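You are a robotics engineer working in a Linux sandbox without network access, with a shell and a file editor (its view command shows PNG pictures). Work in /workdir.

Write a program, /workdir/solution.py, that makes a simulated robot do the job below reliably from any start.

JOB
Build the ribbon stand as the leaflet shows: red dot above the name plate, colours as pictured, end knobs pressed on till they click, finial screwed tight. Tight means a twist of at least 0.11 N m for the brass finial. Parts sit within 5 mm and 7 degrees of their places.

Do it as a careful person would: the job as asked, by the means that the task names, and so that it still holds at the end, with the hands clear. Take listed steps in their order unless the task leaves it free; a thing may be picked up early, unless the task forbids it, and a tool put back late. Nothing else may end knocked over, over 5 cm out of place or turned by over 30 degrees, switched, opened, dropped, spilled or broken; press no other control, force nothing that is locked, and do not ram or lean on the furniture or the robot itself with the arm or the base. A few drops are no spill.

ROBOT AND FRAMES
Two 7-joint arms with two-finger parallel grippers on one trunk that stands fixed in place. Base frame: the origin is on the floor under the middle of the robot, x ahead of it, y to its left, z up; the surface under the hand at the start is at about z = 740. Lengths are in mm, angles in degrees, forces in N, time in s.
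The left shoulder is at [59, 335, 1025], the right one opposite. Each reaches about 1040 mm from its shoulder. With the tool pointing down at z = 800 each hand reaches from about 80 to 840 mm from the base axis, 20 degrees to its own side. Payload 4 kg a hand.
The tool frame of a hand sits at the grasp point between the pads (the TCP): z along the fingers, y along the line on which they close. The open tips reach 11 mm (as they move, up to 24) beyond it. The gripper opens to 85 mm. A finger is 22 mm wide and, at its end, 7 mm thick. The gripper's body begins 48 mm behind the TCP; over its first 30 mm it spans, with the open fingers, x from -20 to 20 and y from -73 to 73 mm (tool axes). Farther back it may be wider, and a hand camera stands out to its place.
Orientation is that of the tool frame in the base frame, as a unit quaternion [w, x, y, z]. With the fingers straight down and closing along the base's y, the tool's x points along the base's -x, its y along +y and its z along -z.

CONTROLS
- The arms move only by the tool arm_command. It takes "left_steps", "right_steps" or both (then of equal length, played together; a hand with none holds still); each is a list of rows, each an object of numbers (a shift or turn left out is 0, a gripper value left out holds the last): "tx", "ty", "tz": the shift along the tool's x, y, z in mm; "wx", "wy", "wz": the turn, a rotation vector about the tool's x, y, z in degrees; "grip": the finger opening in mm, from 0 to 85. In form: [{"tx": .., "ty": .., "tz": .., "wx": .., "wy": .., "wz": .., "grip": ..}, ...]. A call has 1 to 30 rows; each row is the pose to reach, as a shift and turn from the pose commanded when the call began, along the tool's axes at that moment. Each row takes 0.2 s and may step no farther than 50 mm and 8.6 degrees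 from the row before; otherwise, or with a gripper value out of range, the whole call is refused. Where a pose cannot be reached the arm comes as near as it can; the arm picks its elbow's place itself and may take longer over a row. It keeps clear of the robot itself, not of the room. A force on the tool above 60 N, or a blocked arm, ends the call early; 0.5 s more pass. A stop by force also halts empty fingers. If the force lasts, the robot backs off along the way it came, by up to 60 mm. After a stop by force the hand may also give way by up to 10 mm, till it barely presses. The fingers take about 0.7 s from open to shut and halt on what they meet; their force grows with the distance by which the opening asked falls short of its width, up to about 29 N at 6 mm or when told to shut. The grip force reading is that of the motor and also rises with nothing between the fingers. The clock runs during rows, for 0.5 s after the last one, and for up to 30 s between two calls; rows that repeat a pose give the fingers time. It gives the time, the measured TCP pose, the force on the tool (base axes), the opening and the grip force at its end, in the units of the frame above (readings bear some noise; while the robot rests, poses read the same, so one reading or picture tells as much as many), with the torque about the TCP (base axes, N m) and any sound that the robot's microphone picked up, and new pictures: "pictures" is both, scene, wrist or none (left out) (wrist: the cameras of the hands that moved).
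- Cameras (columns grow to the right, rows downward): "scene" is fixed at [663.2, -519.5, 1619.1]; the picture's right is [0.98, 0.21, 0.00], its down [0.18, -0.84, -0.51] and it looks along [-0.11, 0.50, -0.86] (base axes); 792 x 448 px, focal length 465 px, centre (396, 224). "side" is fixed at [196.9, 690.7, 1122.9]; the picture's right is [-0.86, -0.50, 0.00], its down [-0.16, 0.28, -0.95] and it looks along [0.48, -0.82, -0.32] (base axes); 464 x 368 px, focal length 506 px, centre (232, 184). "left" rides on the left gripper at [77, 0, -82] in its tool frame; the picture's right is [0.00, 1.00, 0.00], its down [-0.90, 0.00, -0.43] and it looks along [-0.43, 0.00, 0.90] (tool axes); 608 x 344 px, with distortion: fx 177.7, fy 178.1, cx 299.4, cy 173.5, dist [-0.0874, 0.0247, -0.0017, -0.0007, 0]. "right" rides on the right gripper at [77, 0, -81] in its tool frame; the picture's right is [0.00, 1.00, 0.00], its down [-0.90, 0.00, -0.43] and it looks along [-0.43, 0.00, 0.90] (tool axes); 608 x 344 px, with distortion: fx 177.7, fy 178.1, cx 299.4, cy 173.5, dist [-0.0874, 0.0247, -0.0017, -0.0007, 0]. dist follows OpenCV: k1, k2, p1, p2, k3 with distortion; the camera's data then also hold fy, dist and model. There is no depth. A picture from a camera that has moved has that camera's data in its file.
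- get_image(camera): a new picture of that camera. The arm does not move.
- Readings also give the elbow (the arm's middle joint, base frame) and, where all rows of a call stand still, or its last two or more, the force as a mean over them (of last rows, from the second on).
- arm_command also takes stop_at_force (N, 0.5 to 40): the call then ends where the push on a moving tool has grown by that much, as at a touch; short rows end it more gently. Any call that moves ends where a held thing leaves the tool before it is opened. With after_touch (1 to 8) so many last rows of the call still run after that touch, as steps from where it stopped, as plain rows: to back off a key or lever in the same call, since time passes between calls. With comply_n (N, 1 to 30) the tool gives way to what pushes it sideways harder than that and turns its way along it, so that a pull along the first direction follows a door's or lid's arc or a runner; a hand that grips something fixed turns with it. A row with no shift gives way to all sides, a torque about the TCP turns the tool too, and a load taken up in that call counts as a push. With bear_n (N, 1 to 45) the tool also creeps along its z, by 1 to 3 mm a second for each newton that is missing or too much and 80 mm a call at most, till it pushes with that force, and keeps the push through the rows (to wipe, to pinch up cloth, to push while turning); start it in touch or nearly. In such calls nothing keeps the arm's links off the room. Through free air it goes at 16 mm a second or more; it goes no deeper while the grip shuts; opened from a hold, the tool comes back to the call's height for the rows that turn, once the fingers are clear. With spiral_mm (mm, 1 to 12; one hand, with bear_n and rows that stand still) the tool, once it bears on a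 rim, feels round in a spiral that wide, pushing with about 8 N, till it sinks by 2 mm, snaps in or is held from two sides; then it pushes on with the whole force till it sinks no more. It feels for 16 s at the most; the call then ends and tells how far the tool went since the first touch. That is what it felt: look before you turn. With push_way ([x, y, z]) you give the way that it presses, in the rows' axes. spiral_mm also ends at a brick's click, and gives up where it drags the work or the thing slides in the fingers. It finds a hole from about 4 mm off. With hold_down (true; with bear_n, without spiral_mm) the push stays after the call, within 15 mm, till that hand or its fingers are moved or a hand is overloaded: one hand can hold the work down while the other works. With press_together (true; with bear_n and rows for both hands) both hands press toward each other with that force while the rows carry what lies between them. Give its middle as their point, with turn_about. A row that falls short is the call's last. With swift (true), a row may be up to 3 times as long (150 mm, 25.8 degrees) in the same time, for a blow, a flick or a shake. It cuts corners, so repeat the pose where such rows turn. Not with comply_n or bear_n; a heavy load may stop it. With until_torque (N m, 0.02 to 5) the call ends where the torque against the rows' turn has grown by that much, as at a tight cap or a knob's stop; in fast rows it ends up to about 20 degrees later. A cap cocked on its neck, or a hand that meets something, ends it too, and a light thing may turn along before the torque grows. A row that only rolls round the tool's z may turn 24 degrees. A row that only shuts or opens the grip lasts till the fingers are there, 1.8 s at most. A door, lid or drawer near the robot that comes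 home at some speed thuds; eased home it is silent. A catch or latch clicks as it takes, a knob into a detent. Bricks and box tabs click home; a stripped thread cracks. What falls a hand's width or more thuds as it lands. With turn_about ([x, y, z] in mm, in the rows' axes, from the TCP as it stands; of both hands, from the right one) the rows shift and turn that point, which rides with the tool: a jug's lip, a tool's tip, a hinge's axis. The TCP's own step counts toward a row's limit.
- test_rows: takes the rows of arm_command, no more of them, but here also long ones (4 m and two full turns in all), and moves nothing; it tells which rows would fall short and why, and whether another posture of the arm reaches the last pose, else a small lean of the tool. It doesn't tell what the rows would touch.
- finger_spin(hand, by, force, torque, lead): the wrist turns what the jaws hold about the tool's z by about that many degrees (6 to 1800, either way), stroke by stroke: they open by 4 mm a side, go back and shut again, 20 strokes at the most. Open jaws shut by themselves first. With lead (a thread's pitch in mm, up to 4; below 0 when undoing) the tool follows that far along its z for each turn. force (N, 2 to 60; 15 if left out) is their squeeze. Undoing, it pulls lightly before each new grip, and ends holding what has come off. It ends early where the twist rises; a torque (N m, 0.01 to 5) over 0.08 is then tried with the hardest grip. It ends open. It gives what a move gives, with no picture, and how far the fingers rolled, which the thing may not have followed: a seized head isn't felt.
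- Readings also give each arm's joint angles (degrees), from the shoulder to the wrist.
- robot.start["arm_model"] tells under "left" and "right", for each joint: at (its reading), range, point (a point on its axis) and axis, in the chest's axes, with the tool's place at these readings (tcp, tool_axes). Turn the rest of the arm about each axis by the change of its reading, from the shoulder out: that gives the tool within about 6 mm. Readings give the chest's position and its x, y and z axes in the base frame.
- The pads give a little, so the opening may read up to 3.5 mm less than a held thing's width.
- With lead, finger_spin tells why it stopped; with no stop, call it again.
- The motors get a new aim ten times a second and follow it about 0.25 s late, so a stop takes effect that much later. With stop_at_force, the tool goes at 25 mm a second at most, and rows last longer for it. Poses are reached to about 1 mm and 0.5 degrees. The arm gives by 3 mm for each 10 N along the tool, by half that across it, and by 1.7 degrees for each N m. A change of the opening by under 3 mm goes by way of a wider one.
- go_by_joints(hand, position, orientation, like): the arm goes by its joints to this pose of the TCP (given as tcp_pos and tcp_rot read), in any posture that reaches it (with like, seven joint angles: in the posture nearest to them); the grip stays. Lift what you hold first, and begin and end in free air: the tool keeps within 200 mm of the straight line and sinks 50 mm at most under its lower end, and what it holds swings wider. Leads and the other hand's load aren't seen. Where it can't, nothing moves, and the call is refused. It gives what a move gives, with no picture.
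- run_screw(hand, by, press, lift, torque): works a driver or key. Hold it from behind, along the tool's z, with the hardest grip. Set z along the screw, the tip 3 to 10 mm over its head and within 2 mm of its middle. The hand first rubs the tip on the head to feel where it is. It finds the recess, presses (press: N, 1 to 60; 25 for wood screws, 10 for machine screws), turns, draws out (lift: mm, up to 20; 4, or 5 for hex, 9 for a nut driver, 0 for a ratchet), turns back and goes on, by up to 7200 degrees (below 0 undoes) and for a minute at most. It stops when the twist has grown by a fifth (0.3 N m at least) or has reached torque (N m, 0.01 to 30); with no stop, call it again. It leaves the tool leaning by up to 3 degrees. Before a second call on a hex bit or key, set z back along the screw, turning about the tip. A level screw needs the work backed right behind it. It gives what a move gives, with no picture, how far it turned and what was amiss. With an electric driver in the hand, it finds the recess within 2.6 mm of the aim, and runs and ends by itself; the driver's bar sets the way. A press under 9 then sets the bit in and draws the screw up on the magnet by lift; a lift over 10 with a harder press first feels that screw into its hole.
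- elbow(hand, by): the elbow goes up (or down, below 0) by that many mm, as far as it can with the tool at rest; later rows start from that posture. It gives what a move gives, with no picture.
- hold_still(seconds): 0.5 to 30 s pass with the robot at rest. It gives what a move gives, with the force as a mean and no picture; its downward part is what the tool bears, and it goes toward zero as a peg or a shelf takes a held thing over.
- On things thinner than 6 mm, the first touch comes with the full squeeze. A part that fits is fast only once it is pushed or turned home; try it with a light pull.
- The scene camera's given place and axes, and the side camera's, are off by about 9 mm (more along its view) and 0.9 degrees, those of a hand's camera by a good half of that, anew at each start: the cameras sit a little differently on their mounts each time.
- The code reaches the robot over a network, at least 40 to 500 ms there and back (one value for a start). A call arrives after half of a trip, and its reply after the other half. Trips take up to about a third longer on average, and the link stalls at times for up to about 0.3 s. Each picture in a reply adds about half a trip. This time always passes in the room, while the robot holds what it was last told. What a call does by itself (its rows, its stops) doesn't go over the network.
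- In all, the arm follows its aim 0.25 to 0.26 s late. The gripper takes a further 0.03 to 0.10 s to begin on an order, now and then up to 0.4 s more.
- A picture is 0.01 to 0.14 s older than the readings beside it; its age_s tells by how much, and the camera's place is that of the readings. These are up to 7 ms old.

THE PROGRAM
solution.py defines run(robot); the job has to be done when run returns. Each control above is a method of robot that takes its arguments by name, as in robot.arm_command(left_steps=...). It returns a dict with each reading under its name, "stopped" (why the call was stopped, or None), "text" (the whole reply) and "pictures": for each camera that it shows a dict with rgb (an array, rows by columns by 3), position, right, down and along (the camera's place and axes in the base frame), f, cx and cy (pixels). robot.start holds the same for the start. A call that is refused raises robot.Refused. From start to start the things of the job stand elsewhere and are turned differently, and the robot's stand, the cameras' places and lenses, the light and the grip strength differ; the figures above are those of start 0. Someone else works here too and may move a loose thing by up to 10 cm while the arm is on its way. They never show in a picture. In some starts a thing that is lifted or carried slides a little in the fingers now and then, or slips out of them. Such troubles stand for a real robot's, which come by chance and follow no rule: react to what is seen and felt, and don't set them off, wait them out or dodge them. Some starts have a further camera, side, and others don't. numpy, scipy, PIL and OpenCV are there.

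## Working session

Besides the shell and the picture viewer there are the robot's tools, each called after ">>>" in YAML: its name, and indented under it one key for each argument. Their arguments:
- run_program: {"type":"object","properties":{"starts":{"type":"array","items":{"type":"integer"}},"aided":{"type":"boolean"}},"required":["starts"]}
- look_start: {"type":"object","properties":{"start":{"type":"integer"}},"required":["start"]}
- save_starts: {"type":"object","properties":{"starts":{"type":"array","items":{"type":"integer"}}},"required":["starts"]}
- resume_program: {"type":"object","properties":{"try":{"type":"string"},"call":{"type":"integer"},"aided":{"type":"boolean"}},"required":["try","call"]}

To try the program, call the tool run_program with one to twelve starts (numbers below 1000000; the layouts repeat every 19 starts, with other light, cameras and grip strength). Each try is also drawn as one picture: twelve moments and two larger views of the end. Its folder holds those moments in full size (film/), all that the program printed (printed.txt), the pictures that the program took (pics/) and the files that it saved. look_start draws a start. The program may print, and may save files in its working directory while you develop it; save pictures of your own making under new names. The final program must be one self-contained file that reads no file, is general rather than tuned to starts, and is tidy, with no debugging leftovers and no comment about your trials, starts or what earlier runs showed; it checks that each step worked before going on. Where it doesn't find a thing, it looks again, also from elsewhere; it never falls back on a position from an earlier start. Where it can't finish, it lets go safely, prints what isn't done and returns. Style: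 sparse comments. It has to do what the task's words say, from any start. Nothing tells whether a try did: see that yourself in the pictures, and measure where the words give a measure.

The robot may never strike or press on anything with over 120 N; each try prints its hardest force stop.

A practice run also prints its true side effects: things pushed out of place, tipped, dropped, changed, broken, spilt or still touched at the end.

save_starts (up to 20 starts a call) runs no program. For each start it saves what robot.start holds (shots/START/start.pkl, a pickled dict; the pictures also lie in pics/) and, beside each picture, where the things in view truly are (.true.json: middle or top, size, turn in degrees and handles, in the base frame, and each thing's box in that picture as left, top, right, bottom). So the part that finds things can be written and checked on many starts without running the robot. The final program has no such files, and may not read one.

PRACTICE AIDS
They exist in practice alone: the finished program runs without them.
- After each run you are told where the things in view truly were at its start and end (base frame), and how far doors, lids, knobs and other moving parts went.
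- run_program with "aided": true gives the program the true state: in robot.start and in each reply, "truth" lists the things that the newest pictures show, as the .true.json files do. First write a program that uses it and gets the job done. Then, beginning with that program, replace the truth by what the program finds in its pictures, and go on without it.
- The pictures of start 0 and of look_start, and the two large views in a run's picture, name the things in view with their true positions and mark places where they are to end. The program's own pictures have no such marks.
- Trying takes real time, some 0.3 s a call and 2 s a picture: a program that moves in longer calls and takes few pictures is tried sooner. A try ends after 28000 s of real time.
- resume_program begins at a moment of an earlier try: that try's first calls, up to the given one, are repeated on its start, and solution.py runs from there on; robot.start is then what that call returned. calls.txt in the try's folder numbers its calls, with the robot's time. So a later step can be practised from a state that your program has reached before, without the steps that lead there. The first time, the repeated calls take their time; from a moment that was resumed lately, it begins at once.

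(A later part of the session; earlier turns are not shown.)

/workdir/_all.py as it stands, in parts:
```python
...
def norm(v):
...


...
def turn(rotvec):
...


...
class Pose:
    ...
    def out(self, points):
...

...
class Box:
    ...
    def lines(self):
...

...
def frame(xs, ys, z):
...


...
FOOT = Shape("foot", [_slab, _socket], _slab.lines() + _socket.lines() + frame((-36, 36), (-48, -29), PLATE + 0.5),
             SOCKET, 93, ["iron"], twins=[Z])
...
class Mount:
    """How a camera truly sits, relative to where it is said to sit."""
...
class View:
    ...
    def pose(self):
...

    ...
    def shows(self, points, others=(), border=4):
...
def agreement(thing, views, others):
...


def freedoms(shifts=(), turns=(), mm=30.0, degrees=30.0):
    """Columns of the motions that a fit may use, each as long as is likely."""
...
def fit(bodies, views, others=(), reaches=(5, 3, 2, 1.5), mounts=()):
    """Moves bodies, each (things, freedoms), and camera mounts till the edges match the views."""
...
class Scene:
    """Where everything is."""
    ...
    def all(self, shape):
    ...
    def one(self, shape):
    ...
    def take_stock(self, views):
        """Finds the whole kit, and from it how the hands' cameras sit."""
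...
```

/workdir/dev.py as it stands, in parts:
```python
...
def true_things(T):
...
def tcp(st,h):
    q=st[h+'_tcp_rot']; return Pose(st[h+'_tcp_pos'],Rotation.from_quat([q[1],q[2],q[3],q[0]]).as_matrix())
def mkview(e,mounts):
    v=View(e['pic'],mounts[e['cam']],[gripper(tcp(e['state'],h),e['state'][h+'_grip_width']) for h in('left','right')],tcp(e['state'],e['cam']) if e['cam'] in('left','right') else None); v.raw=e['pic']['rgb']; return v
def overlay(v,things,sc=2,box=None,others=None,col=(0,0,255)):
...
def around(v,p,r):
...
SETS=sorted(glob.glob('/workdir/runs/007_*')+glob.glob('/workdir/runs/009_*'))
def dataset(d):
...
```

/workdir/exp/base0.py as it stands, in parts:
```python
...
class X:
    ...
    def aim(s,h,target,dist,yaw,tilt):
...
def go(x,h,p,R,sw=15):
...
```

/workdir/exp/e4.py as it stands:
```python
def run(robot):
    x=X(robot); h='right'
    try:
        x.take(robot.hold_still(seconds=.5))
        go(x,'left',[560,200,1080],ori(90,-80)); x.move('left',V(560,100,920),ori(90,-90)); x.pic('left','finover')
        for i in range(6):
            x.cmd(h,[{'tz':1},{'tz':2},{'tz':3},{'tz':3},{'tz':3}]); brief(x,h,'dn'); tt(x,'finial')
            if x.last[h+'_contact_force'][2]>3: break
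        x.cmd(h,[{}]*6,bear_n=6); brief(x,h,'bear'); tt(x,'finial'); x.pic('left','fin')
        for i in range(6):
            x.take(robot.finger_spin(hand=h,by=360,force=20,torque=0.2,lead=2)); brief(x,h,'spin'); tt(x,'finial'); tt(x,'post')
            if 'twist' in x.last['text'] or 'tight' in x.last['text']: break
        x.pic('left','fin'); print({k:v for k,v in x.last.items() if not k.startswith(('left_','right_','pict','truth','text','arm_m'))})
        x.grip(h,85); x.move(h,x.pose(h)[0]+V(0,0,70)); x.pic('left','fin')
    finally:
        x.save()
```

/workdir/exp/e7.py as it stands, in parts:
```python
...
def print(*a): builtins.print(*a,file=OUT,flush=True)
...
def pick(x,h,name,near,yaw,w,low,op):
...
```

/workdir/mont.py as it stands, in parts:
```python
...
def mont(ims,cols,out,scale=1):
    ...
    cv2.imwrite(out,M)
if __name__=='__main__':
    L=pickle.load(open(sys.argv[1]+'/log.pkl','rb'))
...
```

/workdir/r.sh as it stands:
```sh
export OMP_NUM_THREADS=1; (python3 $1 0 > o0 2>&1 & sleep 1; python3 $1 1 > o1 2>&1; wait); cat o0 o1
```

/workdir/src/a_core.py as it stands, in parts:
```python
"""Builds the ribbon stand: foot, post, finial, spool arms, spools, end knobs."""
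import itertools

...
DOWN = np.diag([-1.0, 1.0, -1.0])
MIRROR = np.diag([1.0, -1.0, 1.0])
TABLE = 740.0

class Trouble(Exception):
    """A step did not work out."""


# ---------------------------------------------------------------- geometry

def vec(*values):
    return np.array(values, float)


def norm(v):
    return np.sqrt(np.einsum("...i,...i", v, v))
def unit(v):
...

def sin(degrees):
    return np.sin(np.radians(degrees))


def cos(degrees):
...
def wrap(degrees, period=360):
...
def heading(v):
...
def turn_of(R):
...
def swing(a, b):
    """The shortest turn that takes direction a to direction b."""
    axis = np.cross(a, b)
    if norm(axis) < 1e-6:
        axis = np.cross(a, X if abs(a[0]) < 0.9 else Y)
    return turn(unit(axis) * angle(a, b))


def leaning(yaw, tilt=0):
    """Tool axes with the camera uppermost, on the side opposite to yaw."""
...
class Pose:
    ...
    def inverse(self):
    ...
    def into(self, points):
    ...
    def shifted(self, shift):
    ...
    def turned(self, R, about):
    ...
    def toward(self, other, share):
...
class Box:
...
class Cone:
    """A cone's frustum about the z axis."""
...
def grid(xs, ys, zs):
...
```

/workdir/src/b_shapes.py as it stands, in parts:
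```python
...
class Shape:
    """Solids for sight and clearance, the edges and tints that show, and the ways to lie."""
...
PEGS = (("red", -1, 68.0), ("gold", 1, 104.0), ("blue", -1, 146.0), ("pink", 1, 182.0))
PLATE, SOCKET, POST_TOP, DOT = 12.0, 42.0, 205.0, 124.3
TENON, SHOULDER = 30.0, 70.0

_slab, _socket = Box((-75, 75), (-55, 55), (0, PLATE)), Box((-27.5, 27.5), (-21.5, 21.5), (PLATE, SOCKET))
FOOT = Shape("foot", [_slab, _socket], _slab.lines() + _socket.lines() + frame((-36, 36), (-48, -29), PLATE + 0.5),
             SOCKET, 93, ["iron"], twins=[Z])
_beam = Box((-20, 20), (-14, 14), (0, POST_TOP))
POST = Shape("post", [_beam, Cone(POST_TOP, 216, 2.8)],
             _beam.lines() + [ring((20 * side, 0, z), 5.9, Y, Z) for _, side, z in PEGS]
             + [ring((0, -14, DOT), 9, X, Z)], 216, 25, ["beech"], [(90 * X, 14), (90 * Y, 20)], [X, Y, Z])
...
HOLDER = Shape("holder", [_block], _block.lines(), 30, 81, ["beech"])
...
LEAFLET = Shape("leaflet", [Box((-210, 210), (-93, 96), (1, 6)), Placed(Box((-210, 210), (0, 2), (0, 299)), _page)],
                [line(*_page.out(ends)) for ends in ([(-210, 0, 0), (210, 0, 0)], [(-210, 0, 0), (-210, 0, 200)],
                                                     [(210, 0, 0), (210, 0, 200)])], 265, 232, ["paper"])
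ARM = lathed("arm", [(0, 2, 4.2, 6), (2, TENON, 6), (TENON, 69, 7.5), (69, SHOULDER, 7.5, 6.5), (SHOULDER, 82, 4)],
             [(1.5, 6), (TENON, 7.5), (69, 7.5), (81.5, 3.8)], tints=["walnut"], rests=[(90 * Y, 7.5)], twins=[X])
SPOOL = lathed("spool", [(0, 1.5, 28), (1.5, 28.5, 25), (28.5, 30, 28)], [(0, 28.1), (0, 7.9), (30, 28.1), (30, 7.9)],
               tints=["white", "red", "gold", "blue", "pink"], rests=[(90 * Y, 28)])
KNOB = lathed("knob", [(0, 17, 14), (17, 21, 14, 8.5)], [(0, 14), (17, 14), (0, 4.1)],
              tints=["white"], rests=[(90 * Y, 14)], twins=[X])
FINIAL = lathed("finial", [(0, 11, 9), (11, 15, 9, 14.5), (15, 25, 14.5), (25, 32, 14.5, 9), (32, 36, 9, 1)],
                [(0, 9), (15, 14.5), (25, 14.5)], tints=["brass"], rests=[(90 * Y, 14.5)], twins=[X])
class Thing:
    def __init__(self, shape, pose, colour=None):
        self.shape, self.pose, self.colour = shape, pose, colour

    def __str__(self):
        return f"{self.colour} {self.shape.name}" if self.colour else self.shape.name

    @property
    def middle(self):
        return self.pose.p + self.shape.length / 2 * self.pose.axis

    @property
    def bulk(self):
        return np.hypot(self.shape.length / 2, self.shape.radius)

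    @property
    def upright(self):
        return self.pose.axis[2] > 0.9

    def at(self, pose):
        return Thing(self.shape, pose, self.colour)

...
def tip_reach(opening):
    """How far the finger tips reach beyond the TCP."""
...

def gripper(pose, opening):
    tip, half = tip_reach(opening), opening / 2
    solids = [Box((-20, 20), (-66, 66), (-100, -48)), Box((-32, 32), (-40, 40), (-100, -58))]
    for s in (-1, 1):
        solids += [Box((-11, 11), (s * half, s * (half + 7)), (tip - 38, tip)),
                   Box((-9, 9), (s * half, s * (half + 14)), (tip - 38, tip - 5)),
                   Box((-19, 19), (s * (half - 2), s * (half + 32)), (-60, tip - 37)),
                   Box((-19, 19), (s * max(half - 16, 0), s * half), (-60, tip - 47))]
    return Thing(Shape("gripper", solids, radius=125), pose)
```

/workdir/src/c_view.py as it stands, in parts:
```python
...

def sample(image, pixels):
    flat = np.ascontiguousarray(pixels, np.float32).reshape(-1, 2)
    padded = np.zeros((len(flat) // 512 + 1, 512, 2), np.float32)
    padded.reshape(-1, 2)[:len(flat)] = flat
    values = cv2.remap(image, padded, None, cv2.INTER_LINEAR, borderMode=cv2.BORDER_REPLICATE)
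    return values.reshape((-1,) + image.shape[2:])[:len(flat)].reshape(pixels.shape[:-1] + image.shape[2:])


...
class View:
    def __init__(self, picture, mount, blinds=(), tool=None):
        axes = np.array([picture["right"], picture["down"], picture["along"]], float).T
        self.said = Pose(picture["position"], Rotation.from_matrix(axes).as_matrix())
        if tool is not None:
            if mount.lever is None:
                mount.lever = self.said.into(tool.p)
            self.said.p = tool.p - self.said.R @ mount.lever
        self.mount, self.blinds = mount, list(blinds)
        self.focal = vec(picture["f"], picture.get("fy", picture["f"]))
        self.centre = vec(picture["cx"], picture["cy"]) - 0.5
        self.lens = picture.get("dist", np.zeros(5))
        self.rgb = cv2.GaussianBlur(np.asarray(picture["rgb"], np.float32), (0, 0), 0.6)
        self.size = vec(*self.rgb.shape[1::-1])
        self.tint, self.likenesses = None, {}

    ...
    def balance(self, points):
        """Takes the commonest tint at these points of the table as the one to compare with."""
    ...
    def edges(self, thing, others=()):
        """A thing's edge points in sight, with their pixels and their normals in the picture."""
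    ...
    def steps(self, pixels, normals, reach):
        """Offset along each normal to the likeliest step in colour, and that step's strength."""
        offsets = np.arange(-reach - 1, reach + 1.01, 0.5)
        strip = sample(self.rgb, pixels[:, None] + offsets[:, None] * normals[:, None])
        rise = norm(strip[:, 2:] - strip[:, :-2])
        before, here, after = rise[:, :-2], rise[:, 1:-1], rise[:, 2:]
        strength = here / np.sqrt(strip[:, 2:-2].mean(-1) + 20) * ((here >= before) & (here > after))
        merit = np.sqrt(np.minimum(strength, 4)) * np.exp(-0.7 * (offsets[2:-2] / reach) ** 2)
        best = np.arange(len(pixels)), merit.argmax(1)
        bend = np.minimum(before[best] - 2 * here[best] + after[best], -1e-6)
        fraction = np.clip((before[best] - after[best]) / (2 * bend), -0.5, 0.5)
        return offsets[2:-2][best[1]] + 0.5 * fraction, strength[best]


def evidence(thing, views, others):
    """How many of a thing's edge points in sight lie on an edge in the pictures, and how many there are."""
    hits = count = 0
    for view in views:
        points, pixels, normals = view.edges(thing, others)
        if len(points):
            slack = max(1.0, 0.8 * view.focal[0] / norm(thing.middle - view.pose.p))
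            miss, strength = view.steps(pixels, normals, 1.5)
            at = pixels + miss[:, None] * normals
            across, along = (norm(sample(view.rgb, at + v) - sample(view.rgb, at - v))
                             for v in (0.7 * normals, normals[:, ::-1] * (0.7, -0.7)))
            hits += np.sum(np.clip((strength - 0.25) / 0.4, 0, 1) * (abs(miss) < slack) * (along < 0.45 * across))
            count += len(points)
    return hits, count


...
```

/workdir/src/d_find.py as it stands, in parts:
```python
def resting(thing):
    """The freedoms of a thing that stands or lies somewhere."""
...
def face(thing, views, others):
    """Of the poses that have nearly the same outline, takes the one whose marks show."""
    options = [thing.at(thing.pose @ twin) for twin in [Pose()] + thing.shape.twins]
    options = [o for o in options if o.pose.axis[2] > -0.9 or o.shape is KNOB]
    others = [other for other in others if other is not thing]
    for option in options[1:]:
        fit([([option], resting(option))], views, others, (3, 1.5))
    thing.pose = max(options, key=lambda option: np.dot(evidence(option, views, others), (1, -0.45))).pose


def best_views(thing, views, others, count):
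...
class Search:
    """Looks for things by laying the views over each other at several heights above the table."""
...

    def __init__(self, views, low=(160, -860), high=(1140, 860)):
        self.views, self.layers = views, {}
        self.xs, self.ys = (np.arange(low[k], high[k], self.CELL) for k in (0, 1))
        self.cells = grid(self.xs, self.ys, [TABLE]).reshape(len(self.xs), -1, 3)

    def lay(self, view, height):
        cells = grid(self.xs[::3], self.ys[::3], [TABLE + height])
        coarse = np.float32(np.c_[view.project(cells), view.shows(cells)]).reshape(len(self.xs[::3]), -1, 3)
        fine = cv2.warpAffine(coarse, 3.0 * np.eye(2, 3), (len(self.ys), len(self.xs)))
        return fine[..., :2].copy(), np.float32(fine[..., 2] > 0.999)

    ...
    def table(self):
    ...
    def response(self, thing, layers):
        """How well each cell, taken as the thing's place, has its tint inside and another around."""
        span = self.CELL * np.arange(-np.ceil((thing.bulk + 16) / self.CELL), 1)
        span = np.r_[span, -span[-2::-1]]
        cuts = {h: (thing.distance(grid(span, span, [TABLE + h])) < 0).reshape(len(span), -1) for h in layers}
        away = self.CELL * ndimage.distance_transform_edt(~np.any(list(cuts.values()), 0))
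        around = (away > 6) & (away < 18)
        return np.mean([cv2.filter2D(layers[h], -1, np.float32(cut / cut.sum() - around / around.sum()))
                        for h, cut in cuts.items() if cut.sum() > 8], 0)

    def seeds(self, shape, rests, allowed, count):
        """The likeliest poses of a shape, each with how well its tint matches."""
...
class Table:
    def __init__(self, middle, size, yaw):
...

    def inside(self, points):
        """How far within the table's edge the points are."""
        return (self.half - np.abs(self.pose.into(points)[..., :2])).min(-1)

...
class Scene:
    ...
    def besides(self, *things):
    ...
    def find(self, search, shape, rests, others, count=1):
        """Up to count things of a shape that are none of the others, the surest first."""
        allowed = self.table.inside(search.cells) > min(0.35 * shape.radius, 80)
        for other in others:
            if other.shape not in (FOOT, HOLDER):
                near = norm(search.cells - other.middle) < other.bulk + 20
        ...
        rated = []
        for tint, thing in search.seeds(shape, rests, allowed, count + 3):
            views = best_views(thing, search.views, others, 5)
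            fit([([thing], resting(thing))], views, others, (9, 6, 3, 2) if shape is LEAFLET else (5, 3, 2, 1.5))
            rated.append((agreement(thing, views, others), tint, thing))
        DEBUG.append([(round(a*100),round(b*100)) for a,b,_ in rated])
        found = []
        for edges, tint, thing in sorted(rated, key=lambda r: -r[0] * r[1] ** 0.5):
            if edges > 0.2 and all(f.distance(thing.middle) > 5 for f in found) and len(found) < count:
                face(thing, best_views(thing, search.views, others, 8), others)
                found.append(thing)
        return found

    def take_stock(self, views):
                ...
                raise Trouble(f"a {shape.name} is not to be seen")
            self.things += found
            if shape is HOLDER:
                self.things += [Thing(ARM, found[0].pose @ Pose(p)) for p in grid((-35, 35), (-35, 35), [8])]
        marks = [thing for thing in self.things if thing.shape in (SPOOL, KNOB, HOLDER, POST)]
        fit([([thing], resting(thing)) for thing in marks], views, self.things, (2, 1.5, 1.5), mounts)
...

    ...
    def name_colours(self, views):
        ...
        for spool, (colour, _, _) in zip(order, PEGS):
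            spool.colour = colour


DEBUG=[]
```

```bash
cd /workdir && cat > t2.py <<'E'
from dev import *
C=[]
for d in ['002_start0','004_start9','003_start13']:
    try: L=pickle.load(open('runs/'+d+'/log.pkl','rb'))
    except Exception as e: continue
    mounts={c:Mount() for c in('left','right','scene','side')}
    for i,e in enumerate(L):
        if e['cam'] not in('left','right') or not e['truth']: continue
        v=mkview(e,mounts); T=true_things(e['truth'])
        for t in T:
            if t.shape is FOOT and v.shows(t.pose.out([(0,0,43),(30,30,13),(-30,-30,13)]),[o for o in T if o is not t]).all(): C.append((norm(t.middle-v.pose.p),d,i,v,t))
ims=[]
for s,d,i,v,t in sorted(C,key=lambda c:c[0])[:4]:
    fit([([t],freedoms((X,Y,Z),(Z,),5,2))],[v],(),(6,4,2,2)); print(d,i,s,agreement(t,[v],[]))
    ims.append(np.vstack([(255*(overlay(v,x,2.6,around(v,t.middle,85))/255)**.6).astype(np.uint8) for x in([],[t])]))
mont(ims,4,'v/a.png',1)
E
python3 t2.py
```

```text
004_start9 2 155.15314047991538 0.7631139
002_start0 3 181.45297000989098 0.5635007
004_start9 1 197.19009337561164 0.7881013
004_start9 6 325.9617019654659 0.7054196
```

View /workdir/v/a.png

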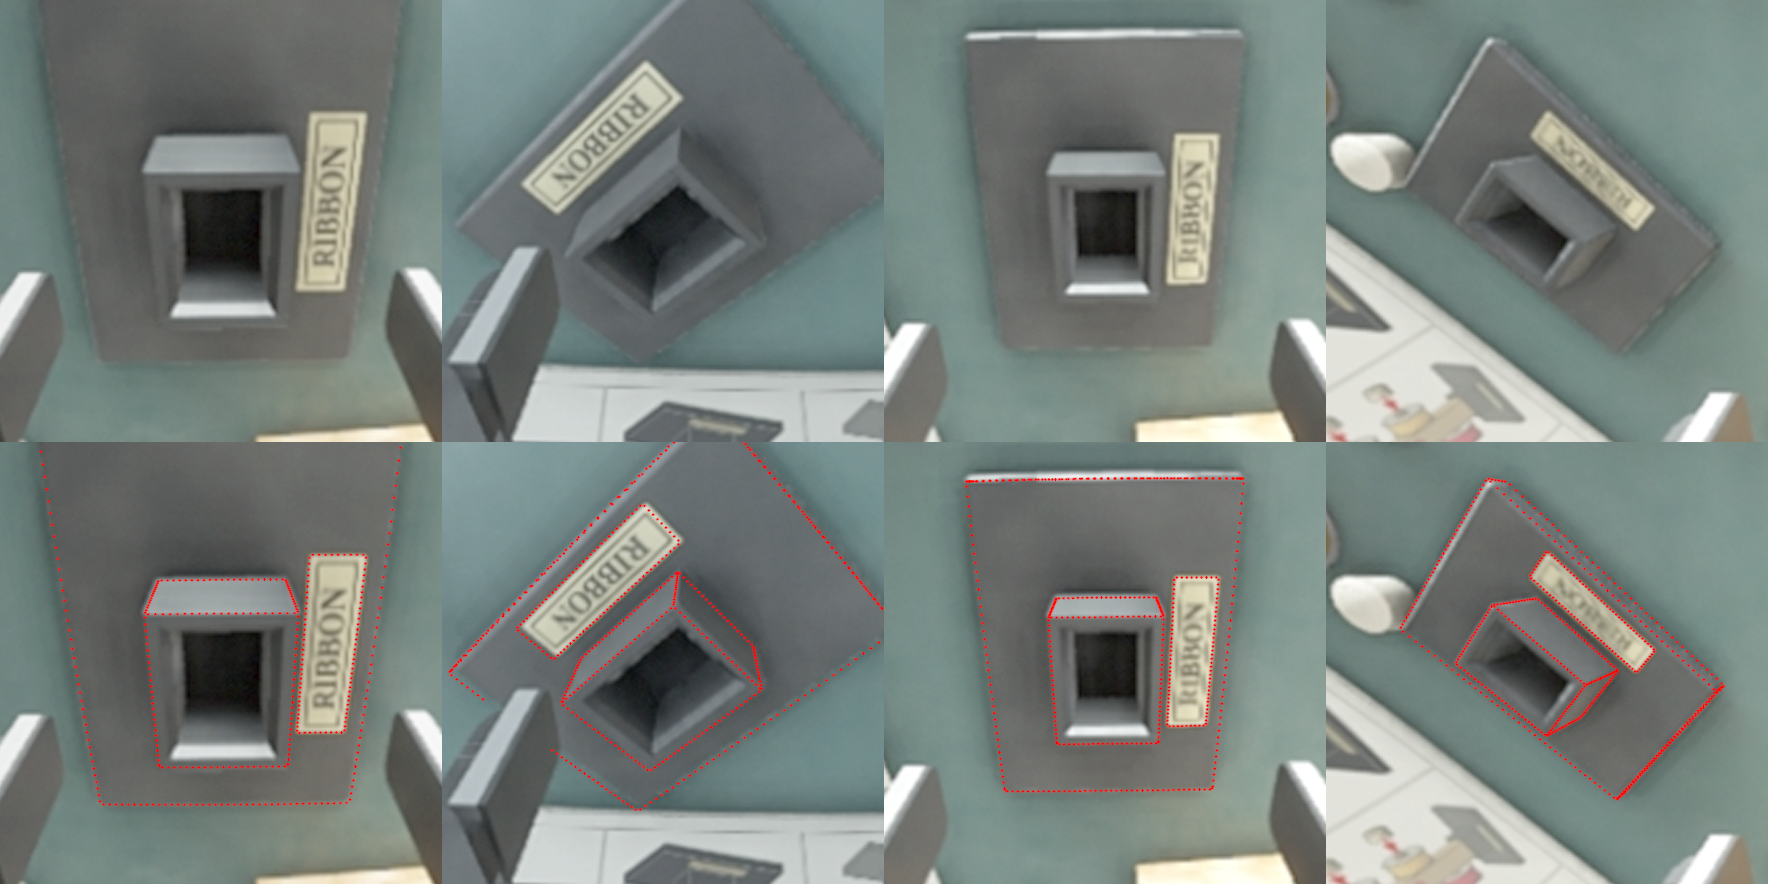

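```bash
cd /workdir && rm v/a.png; python3 - <<'E'
s=open('/workdir/src/d_find.py').read()
s=s.replace('''        return np.mean([cv2.filter2D(layers[h], -1, np.float32(cut / cut.sum() - around / around.sum()))
                        for h, cut in cuts.items() if cut.sum() > 8], 0)
''','''        total = sum(cv2.filter2D(layers[h], -1, np.float32(cut - around * cut.sum() / around.sum()))
                    for h, cut in cuts.items() if cut.any())
        return total / np.sum(list(cuts.values()))
''')
s=s.replace('''    def __init__(self, views, low=(160, -860), high=(1140, 860)):
        self.views, self.layers = views, {}''','''    def __init__(self, views, screens=(), low=(160, -860), high=(1140, 860)):
        self.views, self.screens, self.layers = views, list(screens), {}''')
s=s.replace("view.shows(cells)]","view.shows(cells, self.screens)]")
s=s.replace("> min(0.35 * shape.radius, 80)","> min(0.6 * shape.radius, 80)")
s=s.replace('''        for tint, thing in search.seeds(shape, rests, allowed, count + 3):
            views = best_views(thing, search.views, others, 5)
            fit([([thing], resting(thing))], views, others, (9, 6, 3, 2) if shape is LEAFLET else (5, 3, 2, 1.5))
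            rated.append((agreement(thing, views, others), tint, thing))
''','''        for tint, seed in search.seeds(shape, rests, allowed, 2 * count + 1):
            views = best_views(seed, search.views, others, 5)
            for yaw in (0, 45, 90, 135) if shape is POST and seed.upright else (0,):
                thing = seed.at(seed.pose @ Pose(R=turn(yaw * Z)))
                fit([([thing], resting(thing))], views, others, (8, 5, 3, 2, 1.5)[thing.bulk < 90:])
                rated.append((agreement(thing, views, others), tint, thing))
''')
s=s.replace('''            self.things += found
''','''            self.things += found
            if shape in (LEAFLET, POST):
                search = Search(views, self.things, *self.table.bounds)
''')
s=s.replace('''    def inside(self, points):''','''    @property
    def bounds(self):
        reach = np.abs(self.pose.R[:2, :2]) @ self.half + 30
        return self.pose.p[:2] - reach, self.pose.p[:2] + reach

    def inside(self, points):''')
s=s.replace("-r[0] * r[1] ** 0.5","-r[0] * r[1]")
s=s.replace("DEBUG.append([(round(a*100),round(b*100))","DEBUG.append([(round(a*b*100),round(b*100))")
open('/workdir/src/d_find.py','w').write(s)
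s=open('/workdir/src/b_shapes.py').read()
s=s.replace('''FOOT = Shape("foot", [_slab, _socket], _slab.lines() + _socket.lines() + frame((-36, 36), (-48, -29), PLATE + 0.5),
             SOCKET, 93, ["iron"], twins=[Z])''','''FOOT = Shape("foot", [_slab, _socket], _slab.lines() + frame((-27.5, 27.5), (-21.5, 21.5), SOCKET)
             + frame((-36, 36), (-48, -29), PLATE + 0.5), SOCKET, 93, ["iron"], twins=[Z])''')
open('/workdir/src/b_shapes.py','w').write(s)
E
sh r.sh t.py | cut -c1-6,34-
```

```text
Traceb:
  Filen <module>
    tr
      
  File49, in take_stock
    fope, shape.rests[:1], self.things, count)
  File28, in find
    fi)], views, others, (8, 5, 3, 2, 1.5)[thing.bulk < 90:])
                         ~~~~~~~~~~~~~~~~~^^^^^^^^^^^^^^^^^^
TypeErintegers or None or have an __index__ method
Traceb:
  Filen <module>
    tr
      
  File49, in take_stock
    fope, shape.rests[:1], self.things, count)
  File28, in find
    fi)], views, others, (8, 5, 3, 2, 1.5)[thing.bulk < 90:])
                         ~~~~~~~~~~~~~~~~~^^^^^^^^^^^^^^^^^^
TypeErintegers or None or have an __index__ method
```

```bash
cd /workdir && sed -i 's/(8, 5, 3, 2, 1.5)\[thing.bulk < 90:\]/(5, 3, 2, 1.5) if shape.round else (8, 5, 3, 2, 1.5)/' src/d_find.py && sh r.sh t.py | sed 's/tab[^|]*//'
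```

```text
12 6s |le 0.9 35>8 |ho 0.6 50>1 |po 0.5 38>37 |fo 2.4 31>0 |sp 1.1 36>6 |kn 1.1 43>9 |fi 0.7 51>3 |ar 2.8 col 0.75
21 5s |le 0.0 37>3 |ho 0.3 58>1 |po 0.6 26>15 |fo 0.3 38>0 |sp 0.6 37>6 |kn 0.7 61>8 |fi 0.6 44>0 |ar 1.5 col 0.69
24 5s |le 1.5 27>6 |ho 0.4 56>2 |po 0.4 33>13 |fo 2.0 39>9 |sp 1.1 40>7 |kn 0.6 56>7 |fi 1.1 47>0 |ar 1.1 col 0.74
38 5s |le 0.0 36>17 |ho 0.2 49>4 |po 0.5 35>17 |fo 0.7 35>8 |sp 0.8 35>7 |kn 0.8 56>5 |fi 0.6 44>0 |ar 1.3 col 0.72
44 5s |le 0.0 38>15 |ho 0.7 47>4 |po 0.5 51>28 |fo 1.0 34>0 |sp 0.9 42>7 |kn 1.2 50>7 |fi 0.2 56>0 |ar 1.7 col 0.61
47 5s |le 0.8 36>11 |ho 0.1 55>4 |po 0.3 38>32 |fo 7.4 179d 32>0 |sp 0.5 40>5 |kn 1.0 60>10 |fi 0.5 42>0 |ar 1.2 col 0.54
49 6s |le 0.7 40>10 |ho 0.6 53>2 |po 0.6 40>36 |fo 3.7 40>0 |sp 0.4 32>5 |kn 0.6 56>21 |fi 1.3 21>0 |ar 0.8 col 0.59
52 7s |le 0.4 36>13 |ho 0.5 53>1 |po 0.2 23>23 |fo 1.2 39>0 |sp 0.9 38>6 |kn 0.8 55>6 |fi 1.3 31>0 |ar 1.9 col 0.67
54 7s |le 1.3 33>2 |ho 0.2 47>5 |po 0.2 38>22 |fo 0.2 34>1 |sp 0.7 38>5 |kn 0.9 54>4 |fi 0.8 31>0 |ar 1.2 col 0.74
20 6s |le 1.4 39>2 |ho 0.3 55>5 |po 0.3 35>23 |fo 0.3 36>0 |sp 0.7 42>7 |kn 0.6 59>6 |fi 0.4 41>0 |ar 0.9 col 0.66
22 5s |le 1.1 34>16 |ho 0.3 59>0 |po 0.6 38>19 |fo 3.6 35>1 |sp 0.6 29>7 |kn 0.8 53>22 |fi 0.7 31>0 |ar 0.7 col 0.69
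27 5s |le 0.6 39>15 |ho 0.5 42>0 |po 0.5 38>16 |fo 0.7 32>0 |sp 1.2 44>7 |kn 1.0 61>7 |fi 0.2 31>0 |ar 0.9 col 0.57
42 5s |le 0.0 37>2 |ho 1.1 57>3 |po 1.2 33>32 |fo 3.4 30>6 |sp 1.2 34>6 |kn 0.9 55>6 |fi 0.9 50>0 |ar 1.7 col 0.69
45 5s |le 1.4 36>18 |ho 0.6 52>2 |po 0.3 24>21 |fo 7.6 29>0 |sp 0.8 32>7 |kn 0.3 60>6 |fi 0.7 44>0 |ar 1.7 col 0.70
48 5s |le 1.5 33>17 |ho 0.7 36>1 |po 0.4 15>12 |fo 3.9 34>0 |sp 0.5 39>5 |kn 1.1 43>7 |fi 0.5 42>0 |ar 1.7 col 0.73
51 6s |le 1.4 38>7 |ho 1.0 53>3 |po 0.5 37>28 |fo 3.0 2d 37>0 |sp 1.3 36>7 |kn 0.9 63>7 |fi 0.3 41>0 |ar 1.4 col 0.74
53 7s |le 0.0 34>14 |ho 0.4 47>2 |po 0.4 41>41 |fo 1.2 34>8 |sp 1.1 30>6 |kn 0.6 64>9 |fi 1.3 37>0 |ar 1.5 col 0.65
55 7s |le 0.0 37>3 |ho 1.1 56>2 |po 0.3 39>21 |fo 0.6 44>0 |sp 1.1 37>7 |kn 0.7 62>32 |fi 0.5 47>0 |ar 1.0 col 0.74
```

```bash
cd /workdir && python3 - <<'E'
s=open('/workdir/src/b_shapes.py').read()
s=s.replace('''Box((-27.5, 27.5), (-21.5, 21.5), (PLATE, SOCKET))''','''Box((-27.5, 27.5), (-21.5, 21.5), (PLATE, 38.5))''')
s=s.replace('''             + frame((-36, 36), (-48, -29), PLATE + 0.5), SOCKET''','''             + frame((-20.5, 20.5), (-14.5, 14.5), 38.5) + frame((-36, 36), (-48, -29), PLATE + 0.5),
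             SOCKET''')
open('/workdir/src/b_shapes.py','w').write(s)
s=open('/workdir/src/c_view.py').read()
s=s.replace('''        self.size = vec(''','''        self.vivid = GAIN * self.rgb - (GAIN - 1) * self.rgb.mean(-1, keepdims=True)
        self.size = vec(''')
s=s.replace("strip = sample(self.rgb,","strip = sample(self.vivid,").replace("sample(view.rgb,","sample(view.vivid,")
s=s.replace("def sample(","GAIN=float(__import__('os').environ.get('G',2.5))\ndef sample(")
open('/workdir/src/c_view.py','w').write(s)
s=open('/workdir/src/d_find.py').read()
s=s.replace('''    for option in options[1:]:
        fit([([option], resting(option))], views, others, (3, 1.5))''','''    for option in options:
        fit([([option], resting(option))], views, others, (4, 3, 2, 1.5))''')
open('/workdir/src/d_find.py','w').write(s)
E
cat >> t.py <<'E'
E
for g in 1 2 3; do echo G $g; G=$g sh r.sh t.py | sed 's/tab[^|]*//' > o.txt;  for k in ho po fo sp kn fi; do echo -n "$k: "; grep -o "|$k [0-9.]*\( [0-9]*d\)\?" o.txt | cut -c5- | tr '\n' ' '; echo; done; done
```

```text
G 1
ho: 0.6 0.3 0.4 0.2 0.7 0.1 0.6 0.5 0.2 0.3 0.3 0.5 1.1 0.6 0.7 1.0 0.4 1.1 
po: 0.5 0.6 0.4 0.5 0.5 0.3 0.6 0.2 0.2 0.3 0.6 0.5 1.2 0.3 0.4 0.5 0.4 0.3 
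fo: 2.5 0.4 0.9 0.5 0.4 3.9 1.4 1.2 0.3 0.5 1.2 0.8 0.7 1.0 0.9 1.3 2d 0.9 0.5 
sp: 1.1 0.6 1.1 0.8 0.9 0.5 0.4 0.9 0.7 0.7 0.6 1.2 1.2 0.7 0.5 1.3 1.1 1.1 
kn: 1.1 0.7 0.6 0.8 1.2 1.0 0.6 0.8 0.9 0.6 0.8 1.0 0.9 0.3 1.1 0.9 0.6 0.7 
fi: 0.7 0.6 1.1 0.6 0.2 0.5 1.3 1.3 0.8 0.4 0.7 0.2 0.9 0.7 0.5 0.3 1.4 0.5 
G 2
ho: 0.6 0.3 0.4 0.2 0.7 0.1 0.6 0.5 0.2 0.3 0.3 0.6 1.0 0.6 0.7 1.0 0.4 1.1 
po: 0.5 0.6 0.4 0.5 0.6 0.3 0.6 0.2 0.2 0.3 0.6 0.5 1.2 0.2 0.4 0.5 0.4 0.2 
fo: 2.5 0.4 0.9 0.5 0.2 3.9 1.3 1.2 0.2 0.5 1.1 0.8 0.7 0.9 0.8 0.9 1.0 0.5 
sp: 1.0 0.5 1.0 0.7 1.0 0.5 0.3 0.9 0.7 0.7 0.6 1.1 1.1 0.7 0.5 1.3 1.1 1.1 
kn: 1.1 0.7 0.6 0.8 1.2 1.0 0.5 0.8 0.9 0.6 0.9 1.0 0.9 0.3 1.1 0.9 0.6 0.7 
fi: 0.6 0.6 1.0 0.6 0.1 0.6 1.3 1.4 0.7 0.4 0.8 0.2 0.8 0.7 0.5 0.2 1.3 0.5 
G 3
ho: 0.6 0.3 0.4 0.2 0.8 0.1 0.6 0.5 0.2 0.3 0.4 0.6 1.0 0.6 0.7 1.0 0.4 1.1 
po: 0.5 0.5 0.5 0.5 0.6 0.3 0.6 0.2 0.2 0.3 0.6 0.6 1.1 0.2 0.4 0.5 0.4 0.2 
fo: 2.4 0.3 1.1 0.5 0.2 3.8 1.2 1.0 0.2 0.5 1.0 0.8 0.7 0.8 0.7 0.9 1.0 0.5 
sp: 1.0 0.6 1.0 0.6 1.1 0.5 0.4 0.9 0.7 0.7 0.6 1.0 1.2 0.7 0.5 1.3 1.1 1.1 
kn: 1.1 0.7 0.6 0.8 1.2 1.0 0.5 0.8 0.9 0.6 0.8 1.0 0.9 0.3 1.1 0.9 0.6 0.7 
fi: 0.6 0.4 1.0 0.7 0.2 0.7 1.2 1.4 0.7 0.4 0.8 0.2 0.8 0.8 0.6 0.2 1.3 0.4 
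```

```bash
cd /workdir && sed -i '/^GAIN=/d; s/GAIN \* self.rgb - (GAIN - 1) \* /2 * self.rgb - /' src/c_view.py && cat > t2.py <<'E'
from dev import *
V,T,mounts,lf=dataset(SETS[10])
S=Scene()
for v in V: S.balance(v)
S.take_stock(V)
t=S.one(FOOT); o=[x for x in T if x.shape is FOOT][0]
print(t.pose.p,o.pose.p,agreement(t,V,S.things),agreement(o,V,T))
B=best_views(t,V,S.things,5)
ims=[overlay(v,[x],4,around(v,t.middle,45)) for x in(t,o) for v in B]
mont(ims,5,'v/a.png',1)
for r in (4,3,2,2,2,2,2,2): fit([([t],resting(t))],V,S.things,(r,)); print(t.pose.p,end='')
E
python3 t2.py
```

```text
[563.43  83.59 740.  ] [562.  80. 740.] 0.60144275 0.6174796
[563.54  82.96 740.  ][563.47  82.92 740.  ][563.35  83.18 740.  ][563.36  83.31 740.  ][563.37  83.36 740.  ][563.37  83.39 740.  ][563.37  83.4  740.  ][563.37  83.4  740.  ]
```

View /workdir/v/a.png

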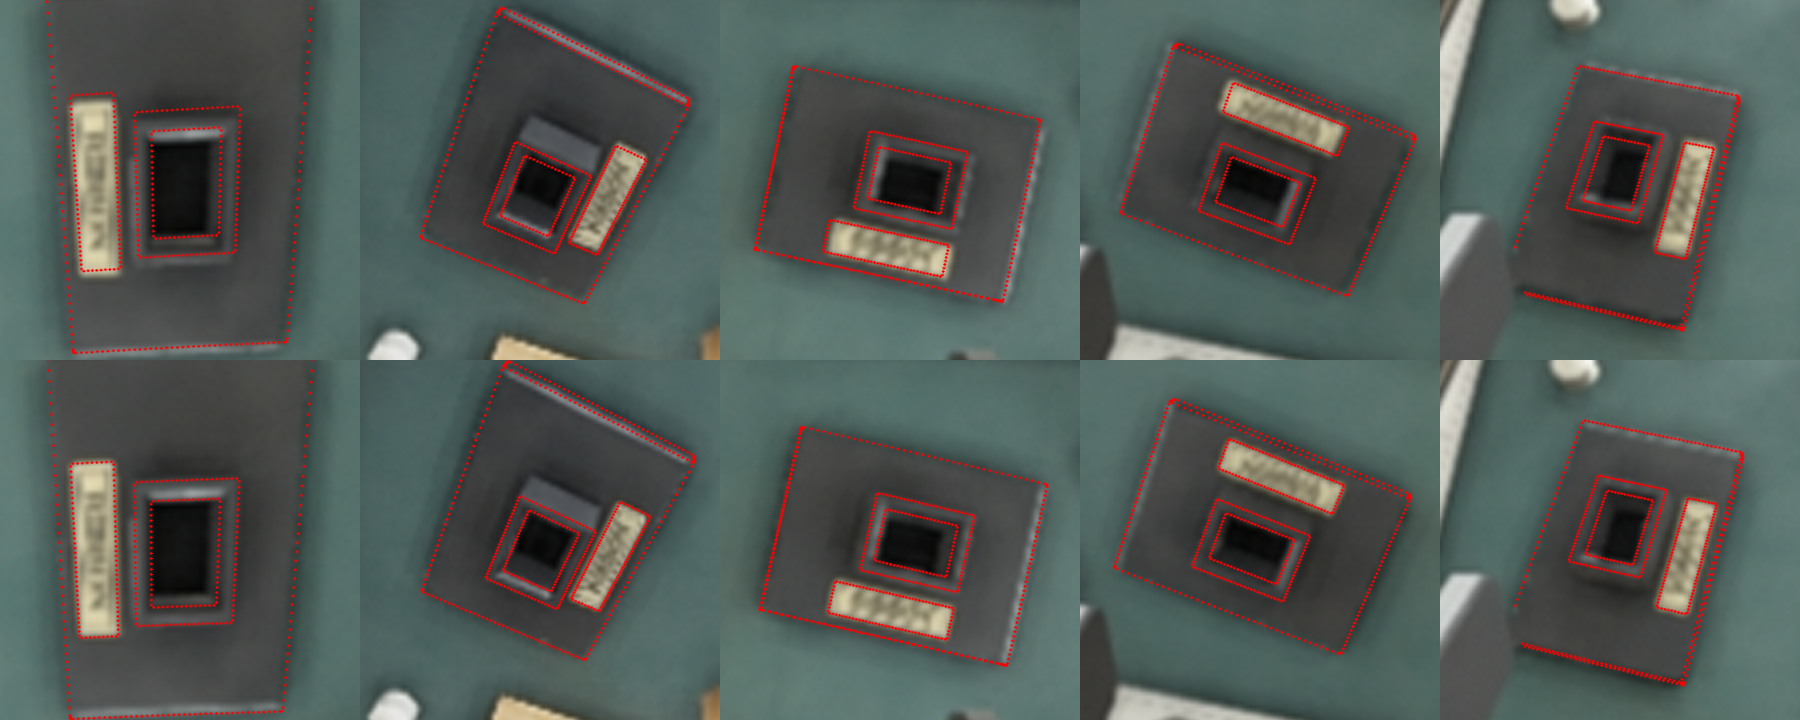

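```bash
cd /workdir && rm v/a.png; python3 - <<'E'
s=open('/workdir/src/b_shapes.py').read()
a=s.index('FOOT = Shape'); b=s.index('_beam = ')
s=s[:a]+'''_rims = _slab.lines() + frame((-27.5, 27.5), (-21.5, 21.5), SOCKET) + frame((-20.5, 20.5), (-14.5, 14.5), 38.5)
_label = frame((-36, 36), (-48, -29), PLATE + 0.5)
FOOT = Shape("foot", [_slab, _socket], [rim[1::3] for rim in _rims] + _label + 2 * _label[1::2],
             SOCKET, 93, ["iron"], twins=[Z])
'''+s[b:]
open('/workdir/src/b_shapes.py','w').write(s)
s=open('/workdir/src/d_find.py').read()
s=s.replace("for yaw in (0, 45, 90, 135) if shape is POST and seed.upright else (0,):","for yaw in {POST: (0, 45, 90, 135), FOOT: (0, 180)}.get(shape, [0]) if seed.upright else [0]:")
open('/workdir/src/d_find.py','w').write(s)
E
sh r.sh t.py | sed 's/tab[^|]*//' > o.txt;  grep -v '|' o.txt; grep -o "|fo [^|]*" o.txt | tr '\n' ' '
```

```text
|fo 1.4 44>20  |fo 0.3 45>21  |fo 1.2 42>26  |fo 0.6 47>25  |fo 0.1 47>27  |fo 0.7 44>22  |fo 1.0 45>23  |fo 1.0 46>28  |fo 0.2 40>19  |fo 0.3 45>29  |fo 1.0 41>18  |fo 0.5 40>17  |fo 0.4 43>22  |fo 0.6 49>24  |fo 0.3 40>26  |fo 1.1 45>28  |fo 0.9 45>27  |fo 0.6 50>31  
```

```bash
cd /workdir && python3 - <<'E'
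s=open('/workdir/src/d_find.py').read()
s=s.replace("        DEBUG.append([(round(a*b*100),round(b*100)) for a,b,_ in rated])\n","").replace("DEBUG=[]\n","")
s=s.replace("edges > 0.2 and","edges > 0.42 and")
s=s.replace('''            spool.colour = colour

''','''            spool.colour = colour

    def clearance(self, balls, ignoring=()):
        """Each ball's distance from the things and the walls."""
        points, radii = balls[:, :3], balls[:, 3]
        gaps = np.minimum(self.table.room(points) - radii, 60) if self.things else np.full(len(balls), 60.0)
        for thing in self.besides(*ignoring):
            near = norm(points - thing.middle) < thing.bulk + radii + gaps
            if near.any():
                gaps[near] = np.minimum(gaps[near], thing.distance(points[near]) - radii[near])
        return gaps

''')
open('/workdir/src/d_find.py','w').write(s)
s=open('/workdir/src/a_core.py').read()
s=s.replace('''    @property
    def axis(self):''','''    def apart(self, other):
        """The distance and the angle between two poses."""
        return norm(other.p - self.p), np.degrees(np.arccos(np.clip((np.sum(self.R * other.R) - 1) / 2, -1, 1)))

    @property
    def axis(self):''')
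s=s.replace('''def sin(degrees):''','''def cross(a, b):
    return vec(a[1] * b[2] - a[2] * b[1], a[2] * b[0] - a[0] * b[2], a[0] * b[1] - a[1] * b[0])


def across(v, axis):
    return v - (v @ axis) * axis


def sin(degrees):''').replace("axis = np.cross(","axis = cross(")
open('/workdir/src/a_core.py','w').write(s)
s=open('/workdir/src/c_view.py').read()
s=s.replace("across, along = (","over, along = (").replace("0.45 * across","0.45 * over").replace("\n                             for v in (0.7","\n                           for v in (0.7")
open('/workdir/src/c_view.py','w').write(s)
s=open('/workdir/src/b_shapes.py').read()
s=s.replace('''    def at(self, pose):''','''    @property
    def balls(self):
        points = self.pose.out(self.shape.edges[::7, :3])
        return np.c_[points, np.zeros(len(points))]

    def at(self, pose):''')
s=s.replace('''def gripper(pose''','''@functools.lru_cache(None)
def hand_balls(opening):
    """Balls, as middle and radius in the tool frame, that cover the gripper, its camera and the wrist."""
    tip, half = tip_reach(opening), opening / 2
    balls = [(0, 0, -88, 42), (0, 0, -125, 44), (0, 0, -165, 46), (0, 0, -205, 48), (0, 0, -250, 52),
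             (0, 0, -310, 64), (78, 0, -101, 27), (50, 0, -112, 22), (-44, 0, -101, 27)]
    for s in (-1, 1):
        balls += [(x, s * (half + 4), tip - back, 4.5) for x in (-7, 7) for back in (4, 15, 28)]
        balls += [(0, s * (half + 8), tip - back, 8.5) for back in (14, 28)]
        balls += [(0, s * (half + 13), tip - 54, 22), (0, s * (half / 2 + 31), -66, 24), (58, s * 25, -152, 30)]
    return np.array(balls, float)


def gripper(pose''')
open('/workdir/src/b_shapes.py','w').write(s)
E
sed -i 's/^import itertools/import functools\nimport itertools/' src/a_core.py
cat > src/e_arm.py <<'E'
# ---------------------------------------------------------------- the arms

SHOULDER_JOINT, UPPER_ARM, FOREARM, WRIST = vec(60, 330, 1025), 420.8, 314.3, 309.4
JOINT_MIDDLE, JOINT_SPAN = vec(0, 0, 0, 77, 0, 62, 0), vec(160, 115, 160, 62, 160, 49, 162)
ELBOW_OUT = 12.0
CAMERA = vec(77, 0, -82)


def about_z_y(first, second):
    return turn(first * Z) @ turn(second * Y)


def bearing(v):
    return heading(v), np.degrees(np.arctan2(np.hypot(v[0], v[1]), v[2]))


def paced(poses, mm, degrees, eased=True):
    """Poses along a path, at most so far apart."""
    spans = [max(1e-6, *np.divide(a.apart(b), (mm, degrees))) for a, b in zip(poses, poses[1:])]
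    marks = np.cumsum([0] + spans)
    counts = np.arange(1, np.ceil(marks[-1]) + (3 if eased else 1))
    speeds = np.minimum(np.minimum(counts, counts[::-1]), 3 if eased else 1)
    places = np.interp(np.cumsum(speeds) / speeds.sum() * marks[-1], marks, np.arange(len(poses)))
    legs = np.minimum(places.astype(int), len(spans) - 1)
    return [poses[k].toward(poses[k + 1], place - k) for k, place in zip(legs, places)]


class Hand:
    def __init__(self, robot, readings, name):
        self.robot, self.readings, self.name = robot, readings, name
        self.side = 1 if name == "left" else -1
        self.mirror = np.diag([1.0, self.side, 1.0])
        self.mount, self.other = Mount(), None
        self.aim, self.load, self.hold, self.width = self.pose, None, None, 0.0
        self.sounds = ""

    @property
    def pose(self):
        w, x, y, z = self.readings[f"{self.name}_tcp_rot"]
        return Pose(self.readings[f"{self.name}_tcp_pos"], Rotation.from_quat([x, y, z, w]).as_matrix())

    @property
    def opening(self):
        return min(float(self.readings[f"{self.name}_grip_width"]), 85.0)

    @property
    def force(self):
        return vec(*self.readings[f"{self.name}_contact_force"])

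    def station(self, x, y, z, yaw, tilt):
        return Pose((x, self.side * y, z), leaning(self.side * yaw, tilt))

    def elbow(self, pose):
        """Where the elbow is kept for a pose of the tool: high and a little outward."""
        reach = self.mirror @ (pose.p - WRIST * pose.axis) - SHOULDER_JOINT
        length, way = norm(reach), unit(reach)
        along = min((UPPER_ARM ** 2 - FOREARM ** 2 + length ** 2) / (2 * length), UPPER_ARM)
        up = unit(across(Z, way))
        aside = np.sqrt(UPPER_ARM ** 2 - along ** 2) * (cos(ELBOW_OUT) * up + sin(ELBOW_OUT) * cross(up, way))
        return self.mirror @ (SHOULDER_JOINT + along * way + aside)

    def joints(self, pose):
        elbow = self.elbow(pose)
        q1, q2 = bearing(self.mirror @ elbow - SHOULDER_JOINT)
        axes = about_z_y(q1, q2)
        q3, q4 = bearing(self.mirror @ (pose.p - WRIST * pose.axis - elbow) @ axes)
        rest = (axes @ about_z_y(q3, q4)).T @ self.mirror @ pose.R @ self.mirror
        return vec(-q1, q2, q3, q4, *bearing(rest[:, 2]), -heading(rest[2]))

    def axes(self, q):
        R = about_z_y(-q[0], q[1]) @ about_z_y(*q[2:4]) @ about_z_y(*q[4:6]) @ turn((q[6] + 180) * Z)
        return self.mirror @ R @ self.mirror

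    def strain(self, pose):
        """0 with all joints in the middle of their ranges, 1 with one of them near its end."""
        return np.max(np.abs(self.joints(pose) - JOINT_MIDDLE) / JOINT_SPAN)

    def balls(self, pose=None, opening=None):
        pose = pose or self.pose
        local = hand_balls(round(opening or self.opening))
        forearm = np.linspace(pose.p - WRIST * pose.axis, self.elbow(pose), 5)[1:]
        return np.vstack([np.c_[pose.out(local[:, :3]), local[:, 3]], np.c_[forearm, np.full(4, 55.0)]])

    def call(self, control, **arguments):
        try:
            reply = getattr(self.robot, control)(**arguments)
        except self.robot.Refused as refusal:
            raise Trouble(f"the {self.name} arm cannot do that: {refusal}") from None
        self.readings.update(reply)
        self.sounds += " ".join(row for row in reply["text"].splitlines() if "heard" in row)
        return reply

    def act(self, aim, control, **arguments):
        """Makes a move that should end at the aim; tells why it stopped, if it did."""
        stopped = self.call(control, **arguments)["stopped"]
        astray = stopped or max(aim.apart(self.pose)) > 2
        self.aim = self.pose if astray else aim.toward(self.pose, 0.5)
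        if self.load:
            self.load.pose = self.pose @ self.hold
            if self.opening < 0.4 * self.width:
                load, self.load = self.load, None
                raise Lost(load, "slipped out of the fingers")
        return stopped

    def follow(self, poses, **options):
        for first in range(0, len(poses), 30):
            batch = poses[first:first + 30]
            steps = [self.aim.inverse() @ pose for pose in batch]
            rows = [dict(zip(("tx", "ty", "tz", "wx", "wy", "wz"), map(float, [*step.p, *turn_of(step.R)])))
                    for step in steps]
            stopped = self.act(batch[-1], "arm_command", **{f"{self.name}_steps": rows}, **options)
            if stopped:
                return stopped
        return None

    def move(self, *poses, mm=40):
        stopped = self.follow(paced([self.aim, *poses], mm, 7))
        if stopped or max(self.pose.apart(poses[-1])) > 10:
            raise Trouble(f"the {self.name} hand did not get through ({stopped or 'out of reach'})")

    def shift(self, by, mm=15):
        self.move(self.aim.shifted(by), mm=mm)

    def feel(self, *poses, force, mm=2.0):
        """Goes on slowly till it meets with that force; tells whether it did."""
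        return bool(self.follow(paced([self.aim, *poses], mm, 2, False), stop_at_force=force))

    def grip(self, opening):
        self.act(self.aim, "arm_command", **{f"{self.name}_steps": [{"grip": float(opening)}, {}]})

    def let_go(self, opening):
        self.load = None
        self.grip(min(opening, 85))

    def go_by_joints(self, pose):
        x, y, z, w = map(float, Rotation.from_matrix(pose.R).as_quat())
        self.act(pose, "go_by_joints", hand=self.name, position=pose.p.tolist(), orientation=[w, x, y, z],
                 like=self.joints(pose).tolist())

    def look(self):
        picture = self.call("get_image", camera=self.name)["pictures"][self.name]
        body = Thing(Shape("wrist", [Cone(-370, -70, 48), Box((30, 97), (-45, 45), (-168, -80))], radius=380),
                     self.other.pose)
        blinds = [gripper(hand.pose, hand.opening) for hand in (self, self.other)] + [body]
        return View(picture, self.mount, blinds, self.pose)


E
cat > src/f_plan.py <<'E'
# ---------------------------------------------------------------- planning

class Grip:
    """The pads on either side of a part's axis, tilted from it, with their tips no lower on the part than low."""

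    def __init__(self, width, low, tilt, depth=10.4, sides=None):
        self.width, self.opening, self.sides = width, min(width + 24, 85), sides
        height = low + 11 * abs(sin(tilt)) + depth * cos(tilt)
        self.tool = Pose(height * Z, leaning(0, tilt)) @ Pose((depth - tip_reach(width)) * Z)

    def tools(self, pose):
        return [pose @ Pose(R=turn(side * Z)) @ self.tool for side in self.sides or range(0, 360, 15)]


FLAT = (-45, -60, -75, -90, 75, 60)
GRIPS = {
    FOOT: [Grip(width, 15.5, tilt, sides=sides) for tilt in (0, 15, -15, 30)
           for width, sides in ((43, (0, 180)), (55, (90, 270)))],
    POST: [Grip(width, 160 - abs(tilt) / 2, tilt, 10.4 if abs(tilt) < 45 else 5, sides)
           for tilt in (0, 20, -20, 35, -35, -50, -65, 65) for width, sides in ((28, (0, 180)), (40, (90, 270)))],
    FINIAL: [Grip(29, 7, tilt) for tilt in (0, 15, 30, -30, 45)] + [Grip(29, 9, tilt, 6) for tilt in FLAT],
    ARM: [Grip(15, 36, tilt) for tilt in (30, 40, 20, 50, -30, 60, -45, -60)]
    + [Grip(15, 39, tilt, (5.8 - 11 * cos(tilt)) / abs(sin(tilt))) for tilt in FLAT],
    SPOOL: [Grip(56, 3, tilt) for tilt in (30, 40, 20, 50, -30, 0, -15, *FLAT)],
    KNOB: [Grip(28, 2, tilt) for tilt in (30, 40, 20, 50, -30, 0, -15)] + [Grip(28, 1, tilt, 6) for tilt in FLAT]
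    + [Grip(28, 7, tilt, 5) for tilt in (-135, -150, 180)],
}


class Move:
    """One hand's way to take a part from where it is to a goal."""

    def __init__(self, hand, grip, part, start, pick, put, goal):
        self.hand, self.grip, self.part, self.start = hand, grip, part, start
        self.pick, self.put, self.goal = pick, put, goal


class Planner:
    HOVER = 65.0

    def __init__(self, scene, hands):
        self.scene, self.hands = scene, hands

    def cost(self, hand, poses, opening, ignoring=()):
        """Low where a hand takes these poses with ease and with room to spare, infinite where it cannot."""
        strain = 0
        for pose in poses:
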